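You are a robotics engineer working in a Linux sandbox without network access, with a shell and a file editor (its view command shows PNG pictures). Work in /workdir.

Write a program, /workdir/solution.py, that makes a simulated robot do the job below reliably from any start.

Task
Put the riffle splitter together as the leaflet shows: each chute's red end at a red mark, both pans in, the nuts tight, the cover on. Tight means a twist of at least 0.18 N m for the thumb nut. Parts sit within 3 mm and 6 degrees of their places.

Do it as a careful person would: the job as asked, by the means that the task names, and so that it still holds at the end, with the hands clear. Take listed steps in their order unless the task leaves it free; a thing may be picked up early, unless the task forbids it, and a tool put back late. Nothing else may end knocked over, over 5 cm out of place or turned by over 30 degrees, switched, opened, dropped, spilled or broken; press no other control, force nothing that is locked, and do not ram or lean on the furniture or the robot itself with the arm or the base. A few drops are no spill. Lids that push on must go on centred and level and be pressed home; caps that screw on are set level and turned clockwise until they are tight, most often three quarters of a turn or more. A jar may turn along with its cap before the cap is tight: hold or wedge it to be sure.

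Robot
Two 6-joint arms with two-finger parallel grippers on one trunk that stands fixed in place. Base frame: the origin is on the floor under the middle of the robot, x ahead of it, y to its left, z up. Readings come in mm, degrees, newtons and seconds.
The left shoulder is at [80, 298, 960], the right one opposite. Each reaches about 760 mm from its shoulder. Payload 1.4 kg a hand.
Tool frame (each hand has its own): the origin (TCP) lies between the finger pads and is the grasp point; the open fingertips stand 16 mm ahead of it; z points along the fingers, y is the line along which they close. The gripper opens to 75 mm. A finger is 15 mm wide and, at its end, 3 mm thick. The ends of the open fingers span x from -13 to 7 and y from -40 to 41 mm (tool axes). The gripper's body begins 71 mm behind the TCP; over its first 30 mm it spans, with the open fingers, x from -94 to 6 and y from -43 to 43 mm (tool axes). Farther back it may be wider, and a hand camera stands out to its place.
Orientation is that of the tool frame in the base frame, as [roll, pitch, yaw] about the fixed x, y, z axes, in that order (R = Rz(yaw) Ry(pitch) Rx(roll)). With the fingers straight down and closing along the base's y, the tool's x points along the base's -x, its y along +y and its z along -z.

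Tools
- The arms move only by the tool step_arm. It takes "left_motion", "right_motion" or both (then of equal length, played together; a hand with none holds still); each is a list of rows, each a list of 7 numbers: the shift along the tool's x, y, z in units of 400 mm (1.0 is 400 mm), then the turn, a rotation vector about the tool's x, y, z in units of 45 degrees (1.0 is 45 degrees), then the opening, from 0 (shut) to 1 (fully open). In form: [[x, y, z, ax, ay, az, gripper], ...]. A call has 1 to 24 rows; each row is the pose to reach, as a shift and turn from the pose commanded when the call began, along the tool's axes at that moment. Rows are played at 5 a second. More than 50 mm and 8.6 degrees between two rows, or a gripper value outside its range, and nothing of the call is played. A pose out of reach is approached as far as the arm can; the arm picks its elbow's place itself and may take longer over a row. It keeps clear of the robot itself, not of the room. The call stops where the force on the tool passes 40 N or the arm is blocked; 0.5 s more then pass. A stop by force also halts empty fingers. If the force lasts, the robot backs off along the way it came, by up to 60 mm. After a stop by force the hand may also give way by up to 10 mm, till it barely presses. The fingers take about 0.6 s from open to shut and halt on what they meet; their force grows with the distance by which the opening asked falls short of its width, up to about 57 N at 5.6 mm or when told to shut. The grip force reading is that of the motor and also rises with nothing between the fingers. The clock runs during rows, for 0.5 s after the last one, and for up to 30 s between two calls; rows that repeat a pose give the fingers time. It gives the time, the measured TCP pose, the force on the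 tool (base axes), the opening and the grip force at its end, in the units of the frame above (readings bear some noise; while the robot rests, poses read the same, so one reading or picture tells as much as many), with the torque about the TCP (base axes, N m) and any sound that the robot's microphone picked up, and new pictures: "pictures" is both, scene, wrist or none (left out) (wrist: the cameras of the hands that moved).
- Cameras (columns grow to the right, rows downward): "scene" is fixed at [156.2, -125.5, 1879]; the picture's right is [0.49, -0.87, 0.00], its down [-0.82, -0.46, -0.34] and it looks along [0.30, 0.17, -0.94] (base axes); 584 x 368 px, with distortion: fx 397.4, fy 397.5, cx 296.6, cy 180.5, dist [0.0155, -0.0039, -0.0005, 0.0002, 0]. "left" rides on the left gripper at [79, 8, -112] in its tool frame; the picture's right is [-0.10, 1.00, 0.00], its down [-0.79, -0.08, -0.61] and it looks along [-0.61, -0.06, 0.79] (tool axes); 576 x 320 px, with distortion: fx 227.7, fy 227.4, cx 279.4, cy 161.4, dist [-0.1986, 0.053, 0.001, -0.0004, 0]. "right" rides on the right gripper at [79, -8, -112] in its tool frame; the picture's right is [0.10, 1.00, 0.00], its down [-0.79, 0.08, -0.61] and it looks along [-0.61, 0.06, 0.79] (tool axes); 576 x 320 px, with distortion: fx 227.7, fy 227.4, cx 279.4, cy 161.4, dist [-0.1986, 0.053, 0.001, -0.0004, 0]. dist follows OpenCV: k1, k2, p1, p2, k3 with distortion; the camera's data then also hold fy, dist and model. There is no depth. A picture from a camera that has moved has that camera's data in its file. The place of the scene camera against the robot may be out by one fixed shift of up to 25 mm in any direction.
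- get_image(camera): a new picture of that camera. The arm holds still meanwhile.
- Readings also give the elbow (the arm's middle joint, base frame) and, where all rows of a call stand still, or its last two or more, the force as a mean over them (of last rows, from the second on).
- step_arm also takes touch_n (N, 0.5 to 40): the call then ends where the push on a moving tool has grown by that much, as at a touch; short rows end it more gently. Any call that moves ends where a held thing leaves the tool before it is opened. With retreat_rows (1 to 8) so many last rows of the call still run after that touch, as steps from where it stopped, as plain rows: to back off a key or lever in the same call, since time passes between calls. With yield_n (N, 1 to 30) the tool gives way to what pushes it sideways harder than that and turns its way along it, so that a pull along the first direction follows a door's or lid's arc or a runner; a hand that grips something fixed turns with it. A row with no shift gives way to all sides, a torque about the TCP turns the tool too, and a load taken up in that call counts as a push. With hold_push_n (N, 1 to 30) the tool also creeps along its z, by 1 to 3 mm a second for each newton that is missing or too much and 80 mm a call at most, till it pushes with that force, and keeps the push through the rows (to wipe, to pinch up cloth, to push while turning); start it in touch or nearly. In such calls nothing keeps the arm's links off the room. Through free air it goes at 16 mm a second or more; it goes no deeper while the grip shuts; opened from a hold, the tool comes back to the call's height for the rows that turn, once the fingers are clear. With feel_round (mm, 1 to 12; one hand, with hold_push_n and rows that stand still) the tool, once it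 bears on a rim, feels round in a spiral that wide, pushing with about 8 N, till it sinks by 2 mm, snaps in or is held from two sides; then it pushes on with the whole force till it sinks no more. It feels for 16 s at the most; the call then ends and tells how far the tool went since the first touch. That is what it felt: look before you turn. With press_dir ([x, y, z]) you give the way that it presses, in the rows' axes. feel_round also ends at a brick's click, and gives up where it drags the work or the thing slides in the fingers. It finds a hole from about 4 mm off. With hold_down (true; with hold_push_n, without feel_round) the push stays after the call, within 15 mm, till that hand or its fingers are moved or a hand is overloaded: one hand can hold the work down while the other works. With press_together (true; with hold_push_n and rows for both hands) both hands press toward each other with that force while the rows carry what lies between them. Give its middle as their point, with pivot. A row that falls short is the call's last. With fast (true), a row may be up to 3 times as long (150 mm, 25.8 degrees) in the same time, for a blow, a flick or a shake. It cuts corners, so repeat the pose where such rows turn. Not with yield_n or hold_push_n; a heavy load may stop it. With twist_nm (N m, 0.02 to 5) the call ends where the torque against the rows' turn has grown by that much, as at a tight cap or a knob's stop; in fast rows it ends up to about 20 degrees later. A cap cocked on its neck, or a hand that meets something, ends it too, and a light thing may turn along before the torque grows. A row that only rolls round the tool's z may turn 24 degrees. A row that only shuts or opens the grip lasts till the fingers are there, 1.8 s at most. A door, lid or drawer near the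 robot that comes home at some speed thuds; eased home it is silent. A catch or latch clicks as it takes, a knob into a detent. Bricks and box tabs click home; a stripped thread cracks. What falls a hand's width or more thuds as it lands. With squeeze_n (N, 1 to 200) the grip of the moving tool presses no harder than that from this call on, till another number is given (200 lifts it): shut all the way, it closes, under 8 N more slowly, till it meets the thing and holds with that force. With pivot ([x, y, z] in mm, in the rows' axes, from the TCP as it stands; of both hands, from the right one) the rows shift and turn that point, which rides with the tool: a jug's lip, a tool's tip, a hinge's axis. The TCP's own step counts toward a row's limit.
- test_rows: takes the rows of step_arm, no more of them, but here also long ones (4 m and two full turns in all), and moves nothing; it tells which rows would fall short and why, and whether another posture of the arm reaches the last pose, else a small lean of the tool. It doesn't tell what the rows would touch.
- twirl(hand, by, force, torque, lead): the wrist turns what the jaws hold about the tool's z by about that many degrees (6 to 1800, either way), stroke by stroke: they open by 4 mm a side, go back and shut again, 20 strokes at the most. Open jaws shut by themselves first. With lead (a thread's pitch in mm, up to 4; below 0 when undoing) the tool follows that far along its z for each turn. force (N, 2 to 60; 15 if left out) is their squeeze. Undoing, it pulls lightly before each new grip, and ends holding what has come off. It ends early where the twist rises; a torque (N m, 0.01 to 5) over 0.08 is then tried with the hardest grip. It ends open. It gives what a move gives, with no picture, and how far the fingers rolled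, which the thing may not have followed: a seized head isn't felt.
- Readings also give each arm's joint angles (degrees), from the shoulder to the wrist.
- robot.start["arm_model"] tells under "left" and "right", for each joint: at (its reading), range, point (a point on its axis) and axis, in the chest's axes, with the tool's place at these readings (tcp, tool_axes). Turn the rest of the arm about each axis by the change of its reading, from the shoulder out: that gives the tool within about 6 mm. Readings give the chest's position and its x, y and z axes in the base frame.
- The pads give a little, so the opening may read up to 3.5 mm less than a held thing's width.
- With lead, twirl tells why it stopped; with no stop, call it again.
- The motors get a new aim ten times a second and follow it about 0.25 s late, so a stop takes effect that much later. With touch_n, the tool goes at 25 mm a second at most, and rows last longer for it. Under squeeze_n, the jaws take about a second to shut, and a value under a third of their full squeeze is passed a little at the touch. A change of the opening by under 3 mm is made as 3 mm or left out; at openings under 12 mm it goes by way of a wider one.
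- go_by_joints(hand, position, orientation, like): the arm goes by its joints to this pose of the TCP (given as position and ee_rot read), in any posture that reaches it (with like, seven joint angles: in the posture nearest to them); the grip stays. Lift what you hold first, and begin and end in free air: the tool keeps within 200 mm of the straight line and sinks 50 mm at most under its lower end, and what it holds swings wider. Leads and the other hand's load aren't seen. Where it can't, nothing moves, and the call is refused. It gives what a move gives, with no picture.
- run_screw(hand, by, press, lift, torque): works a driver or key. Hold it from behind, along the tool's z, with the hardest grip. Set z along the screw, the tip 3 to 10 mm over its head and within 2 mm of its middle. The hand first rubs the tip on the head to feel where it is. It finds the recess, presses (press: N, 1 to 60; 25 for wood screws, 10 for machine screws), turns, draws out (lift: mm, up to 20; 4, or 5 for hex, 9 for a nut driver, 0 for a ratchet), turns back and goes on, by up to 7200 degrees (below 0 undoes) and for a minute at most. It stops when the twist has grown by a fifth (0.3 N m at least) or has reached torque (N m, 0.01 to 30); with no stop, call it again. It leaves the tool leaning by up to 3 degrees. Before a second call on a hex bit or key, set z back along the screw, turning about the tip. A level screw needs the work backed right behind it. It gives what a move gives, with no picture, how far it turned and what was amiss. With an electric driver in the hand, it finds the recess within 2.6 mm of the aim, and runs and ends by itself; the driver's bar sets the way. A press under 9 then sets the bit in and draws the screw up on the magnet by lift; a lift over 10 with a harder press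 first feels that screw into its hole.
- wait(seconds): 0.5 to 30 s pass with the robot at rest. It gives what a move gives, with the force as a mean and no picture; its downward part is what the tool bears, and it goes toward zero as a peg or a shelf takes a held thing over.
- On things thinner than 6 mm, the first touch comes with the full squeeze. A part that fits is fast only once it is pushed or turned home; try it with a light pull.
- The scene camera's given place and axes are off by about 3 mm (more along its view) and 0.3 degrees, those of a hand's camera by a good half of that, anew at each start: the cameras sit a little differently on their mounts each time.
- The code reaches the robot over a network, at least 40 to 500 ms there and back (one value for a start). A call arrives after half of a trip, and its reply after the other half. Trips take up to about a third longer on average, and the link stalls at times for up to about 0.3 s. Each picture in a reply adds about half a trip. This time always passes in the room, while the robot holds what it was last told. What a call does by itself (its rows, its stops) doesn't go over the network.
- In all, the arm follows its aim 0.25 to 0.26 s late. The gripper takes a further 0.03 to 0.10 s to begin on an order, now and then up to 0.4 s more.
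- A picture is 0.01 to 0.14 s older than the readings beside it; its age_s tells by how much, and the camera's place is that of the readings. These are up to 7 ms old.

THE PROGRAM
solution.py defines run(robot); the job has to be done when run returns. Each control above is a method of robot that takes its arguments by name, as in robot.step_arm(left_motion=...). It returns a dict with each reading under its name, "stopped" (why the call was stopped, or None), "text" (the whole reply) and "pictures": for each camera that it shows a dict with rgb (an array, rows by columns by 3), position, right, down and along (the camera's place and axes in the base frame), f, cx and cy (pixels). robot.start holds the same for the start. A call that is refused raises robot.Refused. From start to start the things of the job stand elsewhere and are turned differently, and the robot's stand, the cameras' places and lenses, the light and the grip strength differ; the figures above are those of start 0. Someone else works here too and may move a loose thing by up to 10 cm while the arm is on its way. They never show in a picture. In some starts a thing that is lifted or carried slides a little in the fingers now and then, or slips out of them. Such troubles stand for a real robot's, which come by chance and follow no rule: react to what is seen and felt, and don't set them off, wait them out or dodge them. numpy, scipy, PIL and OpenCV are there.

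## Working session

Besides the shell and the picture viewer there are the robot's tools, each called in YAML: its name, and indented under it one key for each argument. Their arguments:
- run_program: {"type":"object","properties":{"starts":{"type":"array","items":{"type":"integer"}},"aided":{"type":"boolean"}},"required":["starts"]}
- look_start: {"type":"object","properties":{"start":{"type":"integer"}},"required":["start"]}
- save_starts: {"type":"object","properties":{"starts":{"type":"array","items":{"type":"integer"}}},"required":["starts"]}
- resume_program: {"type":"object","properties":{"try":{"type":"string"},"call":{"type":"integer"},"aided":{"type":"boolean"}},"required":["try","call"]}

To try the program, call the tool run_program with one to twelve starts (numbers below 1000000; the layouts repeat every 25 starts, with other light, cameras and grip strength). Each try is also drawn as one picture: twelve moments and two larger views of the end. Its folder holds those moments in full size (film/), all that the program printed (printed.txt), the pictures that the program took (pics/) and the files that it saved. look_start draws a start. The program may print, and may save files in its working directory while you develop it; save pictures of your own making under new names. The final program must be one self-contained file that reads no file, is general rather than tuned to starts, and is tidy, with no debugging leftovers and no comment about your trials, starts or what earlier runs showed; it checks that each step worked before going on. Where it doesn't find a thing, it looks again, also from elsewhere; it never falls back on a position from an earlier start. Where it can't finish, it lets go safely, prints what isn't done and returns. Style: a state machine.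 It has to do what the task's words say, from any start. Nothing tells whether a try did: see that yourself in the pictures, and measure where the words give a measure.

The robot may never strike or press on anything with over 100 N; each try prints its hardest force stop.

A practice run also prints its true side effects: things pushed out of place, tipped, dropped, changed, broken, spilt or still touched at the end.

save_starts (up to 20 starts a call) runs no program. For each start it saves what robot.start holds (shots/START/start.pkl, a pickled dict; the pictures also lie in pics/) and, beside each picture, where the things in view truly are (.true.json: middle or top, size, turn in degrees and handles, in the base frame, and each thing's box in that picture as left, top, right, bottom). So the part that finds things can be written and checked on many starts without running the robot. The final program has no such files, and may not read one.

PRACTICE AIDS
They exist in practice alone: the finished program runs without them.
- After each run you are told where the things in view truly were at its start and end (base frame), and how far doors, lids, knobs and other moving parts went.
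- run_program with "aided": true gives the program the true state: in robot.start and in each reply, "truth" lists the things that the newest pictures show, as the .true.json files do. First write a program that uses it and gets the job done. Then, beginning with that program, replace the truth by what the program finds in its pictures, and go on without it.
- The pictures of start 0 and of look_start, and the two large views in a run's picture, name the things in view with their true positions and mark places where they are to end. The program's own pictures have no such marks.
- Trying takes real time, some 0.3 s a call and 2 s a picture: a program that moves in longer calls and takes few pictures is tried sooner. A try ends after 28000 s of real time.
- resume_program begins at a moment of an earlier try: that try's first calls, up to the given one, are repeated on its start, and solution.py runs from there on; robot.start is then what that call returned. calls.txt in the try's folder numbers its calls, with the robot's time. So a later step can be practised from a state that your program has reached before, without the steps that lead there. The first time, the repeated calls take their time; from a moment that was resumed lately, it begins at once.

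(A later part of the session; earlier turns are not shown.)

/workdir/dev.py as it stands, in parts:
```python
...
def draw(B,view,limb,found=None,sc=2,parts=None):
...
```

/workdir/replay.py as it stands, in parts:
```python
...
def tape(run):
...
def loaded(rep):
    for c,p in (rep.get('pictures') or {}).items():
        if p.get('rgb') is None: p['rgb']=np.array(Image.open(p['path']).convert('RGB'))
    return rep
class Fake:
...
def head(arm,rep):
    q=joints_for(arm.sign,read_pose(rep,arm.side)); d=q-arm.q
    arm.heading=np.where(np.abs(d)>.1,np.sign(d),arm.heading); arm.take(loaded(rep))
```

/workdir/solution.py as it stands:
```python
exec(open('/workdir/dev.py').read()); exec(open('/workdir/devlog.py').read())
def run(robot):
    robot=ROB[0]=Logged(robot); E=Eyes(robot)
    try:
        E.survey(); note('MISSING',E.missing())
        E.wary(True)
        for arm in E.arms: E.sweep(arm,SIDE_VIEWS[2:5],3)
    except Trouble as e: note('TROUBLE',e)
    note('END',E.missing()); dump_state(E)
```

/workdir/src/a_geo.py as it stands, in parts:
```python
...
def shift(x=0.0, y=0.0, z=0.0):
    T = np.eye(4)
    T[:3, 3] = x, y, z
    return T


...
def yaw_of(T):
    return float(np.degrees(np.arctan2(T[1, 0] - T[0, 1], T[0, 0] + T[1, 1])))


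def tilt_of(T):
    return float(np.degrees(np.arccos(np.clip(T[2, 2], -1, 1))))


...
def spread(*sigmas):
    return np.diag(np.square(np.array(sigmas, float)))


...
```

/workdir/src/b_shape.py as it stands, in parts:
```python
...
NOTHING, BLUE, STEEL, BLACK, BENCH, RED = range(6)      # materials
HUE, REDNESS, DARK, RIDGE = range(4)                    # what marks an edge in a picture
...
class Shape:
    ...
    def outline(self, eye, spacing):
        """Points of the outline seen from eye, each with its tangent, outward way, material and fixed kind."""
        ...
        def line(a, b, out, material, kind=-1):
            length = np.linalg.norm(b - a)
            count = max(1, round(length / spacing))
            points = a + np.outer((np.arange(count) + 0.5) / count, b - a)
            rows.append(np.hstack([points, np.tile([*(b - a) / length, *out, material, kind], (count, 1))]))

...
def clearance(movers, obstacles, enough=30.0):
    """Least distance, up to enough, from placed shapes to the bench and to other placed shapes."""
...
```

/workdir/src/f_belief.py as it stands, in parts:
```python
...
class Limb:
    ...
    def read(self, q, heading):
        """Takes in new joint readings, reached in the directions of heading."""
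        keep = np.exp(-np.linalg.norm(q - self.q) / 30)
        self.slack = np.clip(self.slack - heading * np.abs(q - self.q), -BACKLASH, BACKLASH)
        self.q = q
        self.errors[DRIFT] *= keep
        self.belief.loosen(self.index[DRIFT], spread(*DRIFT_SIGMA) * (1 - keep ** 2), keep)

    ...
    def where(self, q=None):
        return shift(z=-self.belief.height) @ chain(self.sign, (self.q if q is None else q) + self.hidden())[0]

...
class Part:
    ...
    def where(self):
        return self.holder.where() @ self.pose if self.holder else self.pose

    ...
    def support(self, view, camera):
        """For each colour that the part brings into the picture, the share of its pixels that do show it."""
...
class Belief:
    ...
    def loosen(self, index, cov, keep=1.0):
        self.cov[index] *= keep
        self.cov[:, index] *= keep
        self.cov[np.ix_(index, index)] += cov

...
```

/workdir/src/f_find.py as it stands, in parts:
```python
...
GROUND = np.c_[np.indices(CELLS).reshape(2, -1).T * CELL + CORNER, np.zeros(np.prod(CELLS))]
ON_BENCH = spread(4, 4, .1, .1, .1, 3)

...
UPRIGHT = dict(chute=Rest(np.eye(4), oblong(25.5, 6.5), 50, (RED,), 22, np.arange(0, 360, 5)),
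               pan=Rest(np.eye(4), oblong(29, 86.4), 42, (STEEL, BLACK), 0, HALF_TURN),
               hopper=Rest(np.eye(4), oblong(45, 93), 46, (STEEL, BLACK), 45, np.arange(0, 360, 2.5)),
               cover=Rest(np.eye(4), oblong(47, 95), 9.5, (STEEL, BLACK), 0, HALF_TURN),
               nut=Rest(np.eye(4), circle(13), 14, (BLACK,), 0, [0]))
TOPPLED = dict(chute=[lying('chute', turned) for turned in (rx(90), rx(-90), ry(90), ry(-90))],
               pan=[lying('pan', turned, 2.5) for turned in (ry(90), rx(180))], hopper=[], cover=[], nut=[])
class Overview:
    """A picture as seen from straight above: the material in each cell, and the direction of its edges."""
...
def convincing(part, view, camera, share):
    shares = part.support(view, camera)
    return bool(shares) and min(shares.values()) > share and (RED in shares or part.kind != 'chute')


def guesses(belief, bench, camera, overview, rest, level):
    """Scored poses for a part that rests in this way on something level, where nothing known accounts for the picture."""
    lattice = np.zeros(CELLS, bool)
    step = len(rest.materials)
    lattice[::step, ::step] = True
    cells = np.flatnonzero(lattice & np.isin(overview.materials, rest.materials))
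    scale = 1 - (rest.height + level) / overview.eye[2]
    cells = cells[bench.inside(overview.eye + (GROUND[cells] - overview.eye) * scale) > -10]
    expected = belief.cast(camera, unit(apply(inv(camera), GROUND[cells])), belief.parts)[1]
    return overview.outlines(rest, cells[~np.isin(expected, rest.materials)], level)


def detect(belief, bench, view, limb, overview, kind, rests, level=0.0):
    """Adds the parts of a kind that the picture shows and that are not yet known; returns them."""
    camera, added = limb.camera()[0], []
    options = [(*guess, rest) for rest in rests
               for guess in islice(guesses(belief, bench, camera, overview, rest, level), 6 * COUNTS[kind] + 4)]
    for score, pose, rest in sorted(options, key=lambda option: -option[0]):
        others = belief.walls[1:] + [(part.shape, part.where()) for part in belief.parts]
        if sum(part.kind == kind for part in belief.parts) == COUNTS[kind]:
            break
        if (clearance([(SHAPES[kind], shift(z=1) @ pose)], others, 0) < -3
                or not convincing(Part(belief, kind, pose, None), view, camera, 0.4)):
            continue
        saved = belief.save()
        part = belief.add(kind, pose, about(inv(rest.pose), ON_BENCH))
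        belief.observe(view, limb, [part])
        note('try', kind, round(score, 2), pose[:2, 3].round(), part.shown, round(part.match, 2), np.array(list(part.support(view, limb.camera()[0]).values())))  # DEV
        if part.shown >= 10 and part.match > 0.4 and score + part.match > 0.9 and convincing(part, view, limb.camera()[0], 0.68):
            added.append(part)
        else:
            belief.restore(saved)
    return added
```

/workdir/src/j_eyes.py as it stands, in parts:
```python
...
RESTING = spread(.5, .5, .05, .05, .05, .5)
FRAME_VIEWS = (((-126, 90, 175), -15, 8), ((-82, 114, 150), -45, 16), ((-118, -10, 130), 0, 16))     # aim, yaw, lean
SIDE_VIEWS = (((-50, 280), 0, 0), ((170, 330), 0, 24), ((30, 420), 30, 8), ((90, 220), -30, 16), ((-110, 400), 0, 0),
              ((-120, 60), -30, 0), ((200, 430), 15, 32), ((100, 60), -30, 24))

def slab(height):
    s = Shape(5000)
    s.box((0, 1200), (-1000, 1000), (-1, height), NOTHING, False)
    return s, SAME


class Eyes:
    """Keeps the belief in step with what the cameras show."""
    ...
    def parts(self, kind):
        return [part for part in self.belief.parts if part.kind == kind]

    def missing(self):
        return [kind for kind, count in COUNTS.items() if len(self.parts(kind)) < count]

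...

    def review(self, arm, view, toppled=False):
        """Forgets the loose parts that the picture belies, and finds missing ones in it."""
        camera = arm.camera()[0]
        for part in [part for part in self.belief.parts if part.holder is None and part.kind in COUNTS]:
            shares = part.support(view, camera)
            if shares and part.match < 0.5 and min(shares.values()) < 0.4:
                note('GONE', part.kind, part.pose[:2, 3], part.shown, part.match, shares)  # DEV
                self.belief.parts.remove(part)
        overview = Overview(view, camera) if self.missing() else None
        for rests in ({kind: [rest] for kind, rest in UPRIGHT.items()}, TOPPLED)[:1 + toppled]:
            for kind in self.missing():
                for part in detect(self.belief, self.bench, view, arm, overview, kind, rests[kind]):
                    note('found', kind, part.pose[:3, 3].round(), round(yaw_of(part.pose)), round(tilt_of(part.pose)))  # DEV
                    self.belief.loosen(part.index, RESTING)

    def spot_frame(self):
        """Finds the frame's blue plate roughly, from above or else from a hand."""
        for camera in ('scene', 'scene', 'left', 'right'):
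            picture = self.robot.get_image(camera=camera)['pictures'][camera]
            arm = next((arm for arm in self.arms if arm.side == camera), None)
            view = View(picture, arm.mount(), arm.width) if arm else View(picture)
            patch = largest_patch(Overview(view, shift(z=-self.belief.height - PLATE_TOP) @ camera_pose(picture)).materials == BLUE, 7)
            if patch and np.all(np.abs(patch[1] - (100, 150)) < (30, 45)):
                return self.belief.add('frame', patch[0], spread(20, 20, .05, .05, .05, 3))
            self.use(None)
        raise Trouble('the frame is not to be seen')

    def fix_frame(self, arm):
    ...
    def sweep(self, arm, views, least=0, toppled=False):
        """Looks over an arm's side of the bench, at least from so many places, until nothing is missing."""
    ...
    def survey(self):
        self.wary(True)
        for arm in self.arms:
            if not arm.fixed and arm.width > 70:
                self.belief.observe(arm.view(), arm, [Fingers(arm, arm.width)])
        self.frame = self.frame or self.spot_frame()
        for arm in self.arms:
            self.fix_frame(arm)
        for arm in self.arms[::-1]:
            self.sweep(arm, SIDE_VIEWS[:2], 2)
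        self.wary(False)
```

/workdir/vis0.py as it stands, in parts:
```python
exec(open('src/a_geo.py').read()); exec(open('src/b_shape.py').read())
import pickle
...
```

run_program:
  starts: [0,22,4,7]

```text
start 0: the program ran to its end; ended at 80 s after 21 calls; force stops 0; side effects: none; picture: runs/015_start0/film.png
truly, at the start (base frame, mm): splitter frame middle [513.0, 34.0, 805.0], turned -92.0 degrees; chute middle [364.0, 160.0, 765.0], turned 175.0 degrees; chute middle [380.0, 222.0, 765.0], turned 85.0 degrees; chute middle [379.0, 289.0, 765.0], turned 72.0 degrees; chute middle [384.0, 345.0, 765.0], turned -109.0 degrees; chute middle [411.0, 417.0, 765.0], turned 94.0 degrees; chute middle [481.0, 234.0, 765.0], turned -176.0 degrees; chute middle [478.0, 283.0, 765.0], turned 90.0 degrees; chute middle [454.0, 326.0, 765.0], turned -119.0 degrees; chute middle [475.0, 378.0, 765.0], turned -83.0 degrees; chute middle [457.0, 470.0, 765.0], turned 115.0 degrees; catch pan middle [551.0, 309.0, 761.0], turned -91.0 degrees; catch pan middle [698.0, 376.0, 761.0], turned -119.0 degrees; hopper middle [422.0, -292.0, 763.0], turned 91.0 degrees; dust cover middle [564.0, -236.0, 756.0], turned -91.0 degrees; thumb nut middle [672.0, -215.0, 748.0], turned 116.0 degrees
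truly, at the end (base frame, mm): splitter frame middle [513.0, 34.0, 805.0], turned -92.0 degrees; chute middle [364.0, 160.0, 765.0], turned 175.0 degrees; chute middle [380.0, 222.0, 765.0], turned 85.0 degrees; chute middle [379.0, 289.0, 765.0], turned 72.0 degrees; chute middle [384.0, 345.0, 765.0], turned -109.0 degrees; chute middle [411.0, 417.0, 765.0], turned 94.0 degrees; chute middle [481.0, 234.0, 765.0], turned -176.0 degrees; chute middle [478.0, 283.0, 765.0], turned 90.0 degrees; chute middle [454.0, 326.0, 765.0], turned -119.0 degrees; chute middle [475.0, 378.0, 765.0], turned -83.0 degrees; chute middle [457.0, 470.0, 765.0], turned 115.0 degrees; catch pan middle [551.0, 309.0, 761.0], turned -91.0 degrees; catch pan middle [698.0, 376.0, 761.0], turned -119.0 degrees; hopper middle [422.0, -292.0, 763.0], turned 91.0 degrees; dust cover middle [564.0, -236.0, 756.0], turned -91.0 degrees; thumb nut middle [672.0, -215.0, 748.0], turned 116.0 degrees

start 22: the program ran to its end; ended at 81 s after 21 calls; force stops 0; side effects: none; picture: runs/015_start22/film.png
truly, at the start (base frame, mm): splitter frame middle [526.0, 27.0, 805.0], turned 92.0 degrees; chute middle [391.0, 150.0, 765.0], turned -19.0 degrees; chute middle [369.0, 281.0, 765.0], turned 91.0 degrees; chute middle [368.0, 247.0, 765.0], turned 90.0 degrees; chute middle [407.0, 355.0, 765.0], turned -85.0 degrees; chute middle [425.0, 428.0, 765.0], turned 46.0 degrees; chute middle [385.0, 207.0, 765.0], turned 73.0 degrees; chute middle [449.0, 275.0, 765.0], turned 161.0 degrees; chute middle [486.0, 338.0, 765.0], turned -105.0 degrees; chute middle [490.0, 375.0, 765.0], turned -94.0 degrees; chute middle [423.0, 484.0, 765.0], turned -88.0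 degrees; catch pan middle [568.0, 340.0, 761.0], turned -90.0 degrees; catch pan middle [706.0, 396.0, 761.0], turned -111.0 degrees; hopper middle [428.0, -343.0, 763.0], turned -91.0 degrees; dust cover middle [576.0, -267.0, 756.0], turned -93.0 degrees; thumb nut middle [749.0, -234.0, 748.0], turned -105.0 degrees
truly, at the end (base frame, mm): splitter frame middle [526.0, 27.0, 805.0], turned 92.0 degrees; chute middle [391.0, 150.0, 765.0], turned -19.0 degrees; chute middle [369.0, 281.0, 765.0], turned 91.0 degrees; chute middle [368.0, 247.0, 765.0], turned 90.0 degrees; chute middle [407.0, 355.0, 765.0], turned -85.0 degrees; chute middle [425.0, 428.0, 765.0], turned 46.0 degrees; chute middle [385.0, 207.0, 765.0], turned 73.0 degrees; chute middle [449.0, 275.0, 765.0], turned 161.0 degrees; chute middle [486.0, 338.0, 765.0], turned -105.0 degrees; chute middle [490.0, 375.0, 765.0], turned -94.0 degrees; chute middle [423.0, 484.0, 765.0], turned -88.0 degrees; catch pan middle [568.0, 340.0, 761.0], turned -90.0 degrees; catch pan middle [706.0, 396.0, 761.0], turned -111.0 degrees; hopper middle [428.0, -343.0, 763.0], turned -91.0 degrees; dust cover middle [576.0, -267.0, 756.0], turned -93.0 degrees; thumb nut middle [749.0, -234.0, 748.0], turned -105.0 degrees
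truly, parts that move: brown sample box lid flap turns from 90 (shut) to 0 (open) degrees: 0 at the start, 0 to 0 on the way, 0 at the end

start 4: the program ran to its end; ended at 80 s after 21 calls; force stops 0; side effects: none; picture: runs/015_start4/film.png
truly, at the start (base frame, mm): splitter frame middle [561.0, -16.0, 805.0], turned -92.0 degrees; chute middle [414.0, 136.0, 765.0], turned -163.0 degrees; chute middle [435.0, 227.0, 765.0], turned 80.0 degrees; chute middle [449.0, 319.0, 765.0], turned 80.0 degrees; chute middle [392.0, 296.0, 765.0], turned -168.0 degrees; chute middle [419.0, 471.0, 765.0], turned -164.0 degrees; chute middle [514.0, 176.0, 765.0], turned 22.0 degrees; chute middle [535.0, 245.0, 765.0], turned 87.0 degrees; chute middle [528.0, 281.0, 765.0], turned -90.0 degrees; chute middle [527.0, 344.0, 765.0], turned -86.0 degrees; chute middle [536.0, 414.0, 765.0], turned 149.0 degrees; catch pan middle [621.0, 284.0, 761.0], turned -80.0 degrees; catch pan middle [732.0, 314.0, 761.0], turned -97.0 degrees; hopper middle [470.0, -356.0, 763.0], turned -85.0 degrees; dust cover middle [593.0, -320.0, 756.0], turned -90.0 degrees; thumb nut middle [673.0, -209.0, 748.0], turned 166.0 degrees
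truly, at the end (base frame, mm): splitter frame middle [561.0, -16.0, 805.0], turned -92.0 degrees; chute middle [414.0, 136.0, 765.0], turned -163.0 degrees; chute middle [435.0, 227.0, 765.0], turned 80.0 degrees; chute middle [449.0, 319.0, 765.0], turned 80.0 degrees; chute middle [392.0, 296.0, 765.0], turned -168.0 degrees; chute middle [419.0, 471.0, 765.0], turned -164.0 degrees; chute middle [514.0, 176.0, 765.0], turned 22.0 degrees; chute middle [535.0, 245.0, 765.0], turned 87.0 degrees; chute middle [528.0, 281.0, 765.0], turned -90.0 degrees; chute middle [527.0, 344.0, 765.0], turned -86.0 degrees; chute middle [536.0, 414.0, 765.0], turned 149.0 degrees; catch pan middle [621.0, 284.0, 761.0], turned -80.0 degrees; catch pan middle [732.0, 314.0, 761.0], turned -97.0 degrees; hopper middle [470.0, -356.0, 763.0], turned -85.0 degrees; dust cover middle [593.0, -320.0, 756.0], turned -90.0 degrees; thumb nut middle [673.0, -209.0, 748.0], turned 166.0 degrees
truly, parts that move: brown sample box lid flap turns from 90 (shut) to 0 (open) degrees: 0 at the start, 0 to 0 on the way, 0 at the end

start 7: the program ran to its end; ended at 79 s after 22 calls; force stops 0; side effects: none; picture: runs/015_start7/film.png
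truly, at the start (base frame, mm): splitter frame middle [504.0, -85.0, 805.0], turned -89.0 degrees; chute middle [476.0, 92.0, 765.0], turned 74.0 degrees; chute middle [420.0, 151.0, 765.0], turned 164.0 degrees; chute middle [384.0, 247.0, 765.0], turned 108.0 degrees; chute middle [489.0, 310.0, 765.0], turned -51.0 degrees; chute middle [551.0, 397.0, 765.0], turned -143.0 degrees; chute middle [560.0, 116.0, 765.0], turned -77.0 degrees; chute middle [489.0, 142.0, 765.0], turned 69.0 degrees; chute middle [488.0, 222.0, 765.0], turned -83.0 degrees; chute middle [479.0, 259.0, 765.0], turned -98.0 degrees; chute middle [379.0, 323.0, 765.0], turned 75.0 degrees; catch pan middle [575.0, 259.0, 761.0], turned -95.0 degrees; catch pan middle [696.0, 253.0, 761.0], turned -79.0 degrees; hopper middle [407.0, -412.0, 763.0], turned -90.0 degrees; dust cover middle [544.0, -407.0, 756.0], turned -84.0 degrees; thumb nut middle [692.0, -324.0, 748.0], turned 119.0 degrees
truly, at the end (base frame, mm): splitter frame middle [504.0, -85.0, 805.0], turned -89.0 degrees; chute middle [476.0, 92.0, 765.0], turned 74.0 degrees; chute middle [420.0, 151.0, 765.0], turned 164.0 degrees; chute middle [384.0, 247.0, 765.0], turned 108.0 degrees; chute middle [489.0, 310.0, 765.0], turned -51.0 degrees; chute middle [551.0, 397.0, 765.0], turned -143.0 degrees; chute middle [560.0, 116.0, 765.0], turned -77.0 degrees; chute middle [489.0, 142.0, 765.0], turned 69.0 degrees; chute middle [488.0, 222.0, 765.0], turned -83.0 degrees; chute middle [479.0, 259.0, 765.0], turned -98.0 degrees; chute middle [379.0, 323.0, 765.0], turned 75.0 degrees; catch pan middle [575.0, 259.0, 761.0], turned -95.0 degrees; catch pan middle [696.0, 253.0, 761.0], turned -79.0 degrees; hopper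 middle [407.0, -412.0, 763.0], turned -90.0 degrees; dust cover middle [544.0, -407.0, 756.0], turned -84.0 degrees; thumb nut middle [692.0, -324.0, 748.0], turned 119.0 degrees
```

```bash
cd /workdir; python cmp.py 015
```

```text
0 err 3.4/7.5 lost [('chute', 380, 222), ('chute', 457, 470), ('cover', 564, -236)] extra [('cover', 567, -206), ('nut', 567, -442)] leaf [667.  43.] 0 662.0 back 805/794 right -529/-532 front 319 0.4 lab 54.0 gone 1  ['chute'] 
4 err 3.2/5.1 lost [] extra [('nut', 733, -294)] leaf [709. -15.] 0 686.0 back 846/824 right -581/-566 front 366 0.4 lab 54.0 gone 0  ['chute'] 
7 err 2.6/3.6 lost [('chute', 551, 397)] extra [('nut', 630, -340)] leaf [658. -68.] 0 648.0 back 797/786 right -631/-634 front 314 -0.3 lab 54.0 gone 1  ['chute'] 
22 err 2.9/4.3 lost [('chute', 369, 281), ('chute', 368, 247), ('chute', 385, 207)] extra [('nut', 699, -228)] leaf [662.  42.] 1 650.0 back 795/786 right -530/-534 front 315 0.5 lab -54.0 gone 0  ['chute'] 
```

```bash
cd /workdir; cat > t22.py <<'E'
exec(open('/workdir/replay.py').read())
def survey(run,verbose=False,pics=()):
    global note,snap
    T=tape(run); pos=[2]; shots=[]
    F=Fake(T); F.get_image=lambda camera: loaded(T[1])
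    def travel(self,pose,opening=None,look=False):
        while self.side not in (T[pos[0]].get('pictures') or {}): pos[0]+=1
        head(self,T[pos[0]]); pos[0]+=1
    Arm.travel=travel; Arm.park=lambda s:None; Arm.viewpoint=lambda *a:None
    note=(lambda *a: print(len(shots),*[np.round(x,2) if isinstance(x,(np.ndarray,float)) else x for x in a])) if verbose else (lambda *a:None)
    def snap(B,view,limb,found,tag=''): shots.append((view,limb))
    E=Eyes(F); rev=E.review; ims=[]
    def review(arm,view,*a):
        rev(arm,view,*a)
        if len(shots) in pics: ims.append(draw(E.belief,view,arm)[::-1,::-1,::-1])
    E.review=review
    E.survey()
    for arm in E.arms: E.sweep(arm,SIDE_VIEWS[2:5],3)
    if ims:
        ims=[cv2.resize(i,None,fx=.7,fy=.7,interpolation=cv2.INTER_AREA) for i in ims]; ims+=[ims[0]*0]*(len(ims)%2)
        cv2.imwrite('/workdir/tmp/a.png',np.vstack([np.hstack(ims[i:i+2]) for i in range(0,len(ims),2)]))
    return E
if __name__=='__main__': survey(sys.argv[1],True,eval(sys.argv[2]) if len(sys.argv)>2 else ())
E
python t22.py 015_start0 "7,8,9,10,11,13" | grep -v found | cut -c1-100
```

```text
7 try hopper 0.63 [ 416. -298.] 137 0.72 [0.97]
7 try cover 0.45 [ 562. -211.] 62 0.61 [0.84]
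7 try pan 0.37 [479. 159.] 26 0.31 [0.41]
7 try nut 0.66 [ 553. -444.] 15 1.0 [0.86]
8 try nut 0.6 [ 668. -221.] 18 0.94 [0.87]
9 try pan 0.54 [490. 284.] 107 0.21 [0.62]
9 try pan 0.51 [476. 284.] 106 0.25 [0.51]
9 try pan 0.45 [487. 277.] 104 0.22 [0.66]
9 try pan 0.43 [548. 277.] 86 0.28 [0.84]
9 try pan 0.41 [487. 301.] 106 0.45 [0.64]
9 try pan 0.41 [657. 525.] 94 0.02 [0.8]
9 try pan 0.4 [657. 525.] 94 0.1 [0.95]
9 try pan 0.39 [531. 311.] 92 0.24 [0.8]
9 try pan 0.39 [497. 284.] 105 0.33 [0.68]
9 try pan 0.37 [551. 325.] 85 0.39 [0.9]
9 try chute 0.69 [456. 324.] 37 0.49 [0.94 0.95]
9 try chute 0.65 [481. 230.] 38 0.53 [0.91 0.88]
9 try chute 0.63 [477. 282.] 37 0.54 [0.73 0.  ]
9 try chute 0.63 [457. 467.] 34 0.82 [0.49 0.92]
9 try chute 0.61 [478. 378.] 38 0.5 [0.82 0.93]
9 try chute 0.52 [416. 417.] 27 0.59 [0.91 0.46]
9 try chute 0.4 [476. 291.] 36 0.58 [0.84 0.92]
10 try pan 0.51 [706. 375.] 114 0.6 [1.]
10 try pan 0.42 [552. 303.] 40 0.93 [1.]
11 try chute 0.68 [456. 470.] 38 0.5 [0.71 0.96]
13 try chute 0.7 [385. 345.] 38 0.68 [0.76 0.93]
13 try chute 0.64 [408. 418.] 38 0.55 [0.8  0.95]
13 try chute 0.63 [363. 158.] 33 0.58 [0.72 0.89]
13 try chute 0.62 [375. 286.] 34 0.71 [0.79 0.92]
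15 GONE chute [457.36 469.8 ] 16 0.31 {2: 0.9397781299524565, 5: 0.16129032258064516}
```

View /workdir/tmp/a.png

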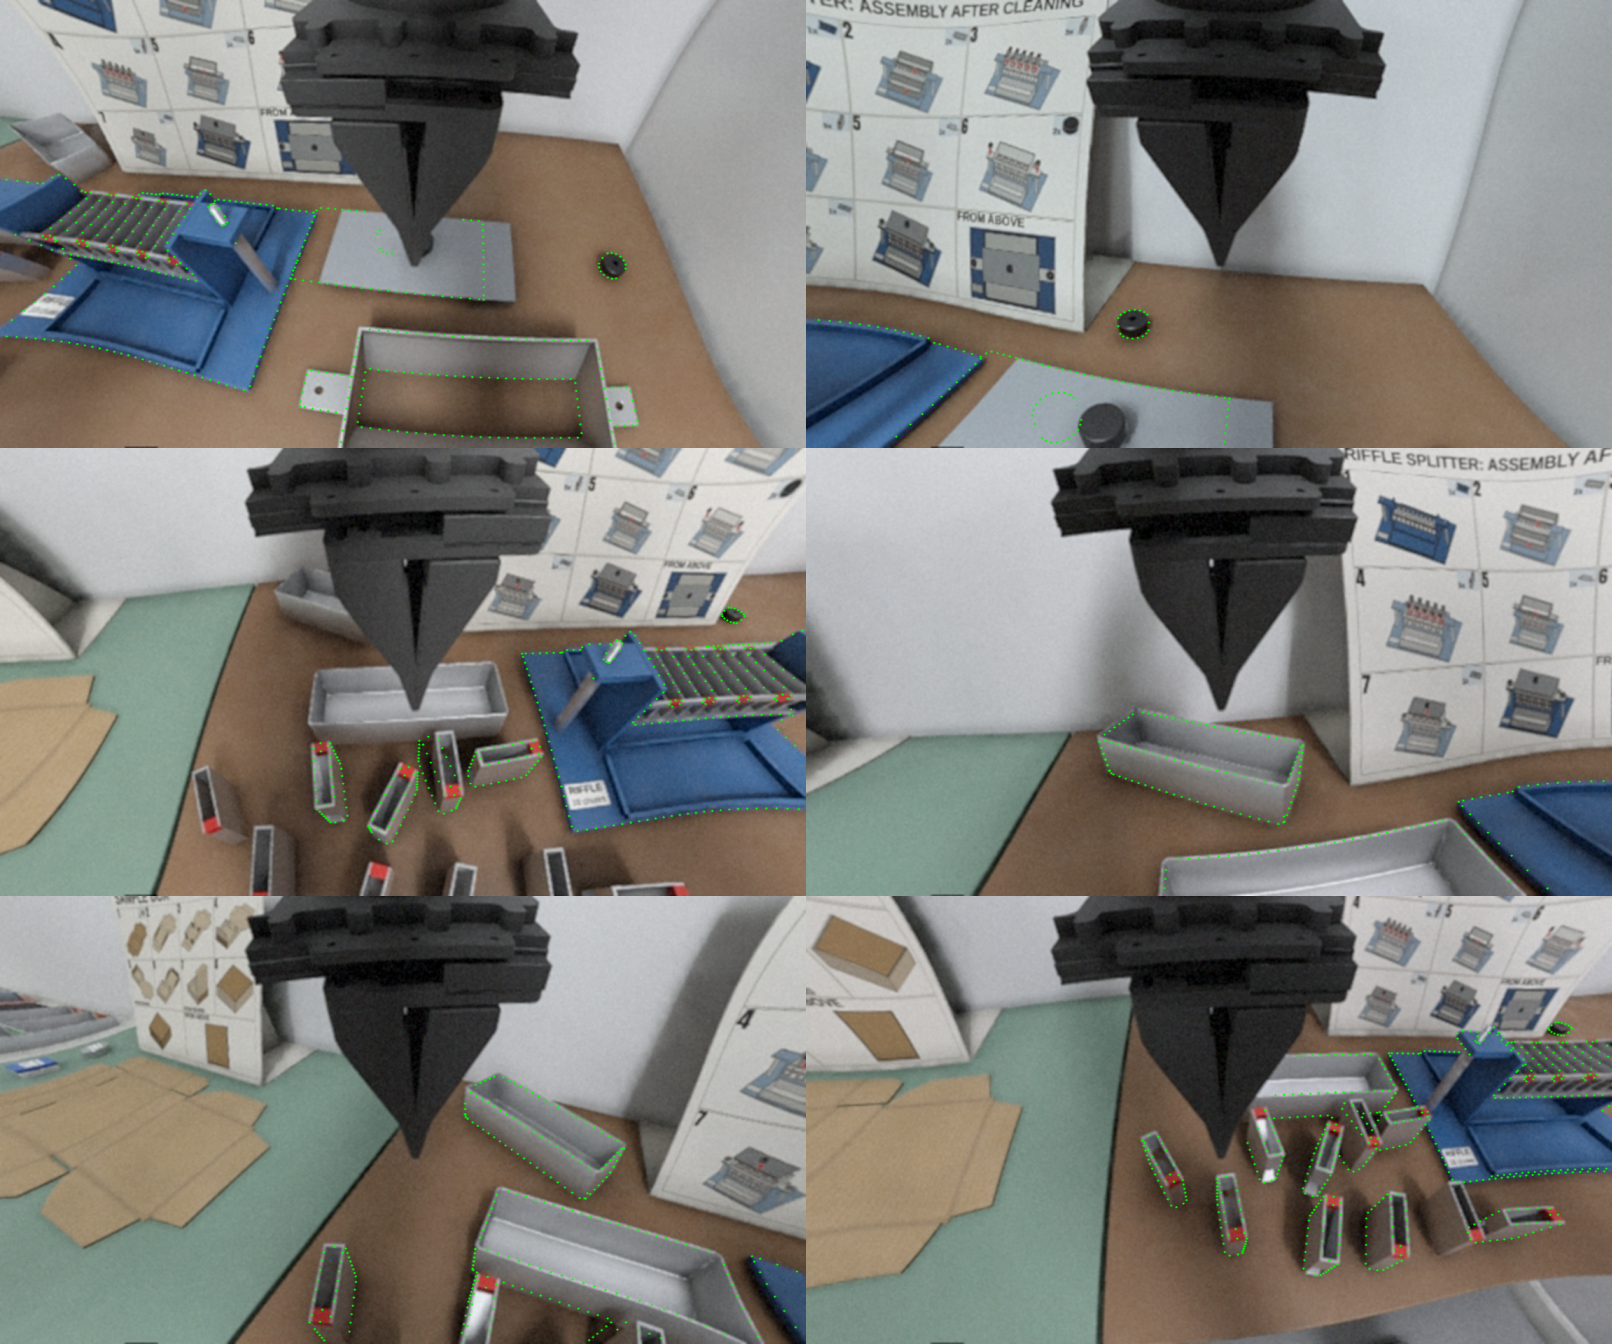

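```bash
cd /workdir; python - <<'E'
p='src/b_shape.py'; s=open(p).read()
s=s.replace("            count = max(1, round(length / spacing))\n","            count = max(1, round(length / spacing * (2 if kind == REDNESS and self.radius < 50 else 1)))\n")
open(p,'w').write(s)
p='src/f_find.py'; s=open(p).read()
s=s.replace("ON_BENCH = spread(4, 4, .1, .1, .1, 3)","ON_BENCH = spread(2.5, 2.5, .1, .1, .1, 3)\nSUPPORT = dict(chute=0.55, nut=0.68, pan=0.88, hopper=0.85, cover=0.92)       # share of a part's pixels with its colour")
s=s.replace('''    cells = np.flatnonzero(lattice & np.isin(overview.materials, rest.materials))
''','''    fitting = np.isin(overview.materials, rest.materials)
    hidden = (overview.materials == NOTHING) & (cv2.dilate(fitting.astype(np.uint8), np.ones((31, 31))) > 0)
    cells = np.flatnonzero(lattice & (fitting | hidden & (np.abs(rest.outline[0]).max() > 60)))
''')
s=s.replace("convincing(part, view, limb.camera()[0], 0.68)","convincing(part, view, limb.camera()[0], SUPPORT[kind])")
open(p,'w').write(s)
p='src/j_eyes.py'; s=open(p).read()
old=s[s.index("    def review("):s.index("    def spot_frame")]
new='''    def review(self, arm, view, toppled=False):
        """Looks for the missing parts in a picture, and anew for those that it does not bear out."""
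        camera, doubtful = arm.camera()[0], {}
        for part in [part for part in self.belief.parts if part.holder is None and part.kind in COUNTS]:
            shares = part.support(view, camera)
            if STEEL in shares and (min(shares.values()) < SUPPORT[part.kind] or part.match < 0.3 < part.shown / 60):
                doubtful[part] = shares[STEEL]
        self.belief.parts = [part for part in self.belief.parts if part not in doubtful]
        overview = Overview(view, camera) if self.missing() else None
        for rests in ({kind: [rest] for kind, rest in UPRIGHT.items()}, TOPPLED)[:1 + toppled]:
            for kind in self.missing():
                for part in detect(self.belief, self.bench, view, arm, overview, kind, rests[kind]):
                    note('found', kind, part.pose[:3, 3].round(), round(yaw_of(part.pose)), round(tilt_of(part.pose)))  # DEV
                    self.belief.loosen(part.index, RESTING)
        for part, share in doubtful.items():
            note('doubt', part.kind, part.pose[:2, 3], part.shown, part.match, share)  # DEV
            twin = next((new for new in self.parts(part.kind) if np.abs(gap(part.pose, new.where())).max() < 5), None)
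            others = [(other.shape, other.where()) for other in self.belief.parts]
            if twin:
                self.belief.parts[self.belief.parts.index(twin)] = part
                part.pose, part.index, part.match = twin.pose, twin.index, twin.match
            elif share > 0.45 and part.kind in self.missing() and clearance([(part.shape, shift(z=3) @ part.pose)], others, 0) > -3:
                self.belief.parts.append(part)
            else:  # DEV
                note('GONE')  # DEV

'''
s=s.replace(old,new)
old=s[s.index("SIDE_VIEWS ="):s.index("\n\ndef slab")]
new='''SIDE_VIEWS = (((-130, 240), 0, 0), ((170, 330), 0, 24), ((-60, 390), 15, 0), ((30, 420), 30, 8), ((90, 220), -30, 16),
              ((-130, 400), 0, 0), ((-120, 60), -30, 0), ((200, 430), 15, 32), ((100, 60), -30, 24))
'''
s=s.replace(old,new).replace("self.sweep(arm, SIDE_VIEWS[:2], 2)","self.sweep(arm, SIDE_VIEWS[:3], 3)")
open(p,'w').write(s)
E
python t22.py 015_start0 2>&1| grep -v found | cut -c1-100 | tail -32; sed -i 's/SIDE_VIEWS\[2:5\],3/SIDE_VIEWS[3:5],2/' t22.py solution.py
```

```text
7 try hopper 0.63 [ 416. -298.] 137 0.72 [0.97]
7 try cover 0.71 [ 558. -242.] 58 1.0 [1.]
7 try pan 0.37 [479. 159.] 22 0.32 [0.46]
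7 try nut 0.66 [ 553. -444.] 15 1.0 [0.86]
8 try nut 0.6 [ 668. -223.] 18 0.94 [0.87]
Traceback (most recent call last):
  File "/workdir/t22.py", line 23, in <module>
    if __name__=='__main__': survey(sys.argv[1],True,eval(sys.argv[2]) if len(sys.argv)>2 else ())
                             ~~~~~~^^^^^^^^^^^^^^^^^^^^^^^^^^^^^^^^^^^^^^^^^^^^^^^^^^^^^^^^^^^^^^^
  File "/workdir/t22.py", line 17, in survey
    E.survey()
    ~~~~~~~~^^
  File "/workdir/src/j_eyes.py", line 134, in survey
    self.sweep(arm, SIDE_VIEWS[:3], 3)
    ~~~~~~~~~~^^^^^^^^^^^^^^^^^^^^^^^^
  File "/workdir/src/j_eyes.py", line 120, in sweep
    view = self.look_at(arm, self.frame.pose[:3, 3] + (aim[0], aim[1] * arm.sign, 0), yaw * arm.sign
  File "/workdir/src/j_eyes.py", line 53, in look_at
    arm.travel(arm.viewpoint(point, yaw, lean, distance), 0, look=True)
    ~~~~~~~~~~^^^^^^^^^^^^^^^^^^^^^^^^^^^^^^^^^^^^^^^^^^^^^^^^^^^^^^^^^
  File "/workdir/t22.py", line 7, in travel
    while self.side not in (T[pos[0]].get('pictures') or {}): pos[0]+=1
                            ~^^^^^^^^
IndexError: list index out of range
```

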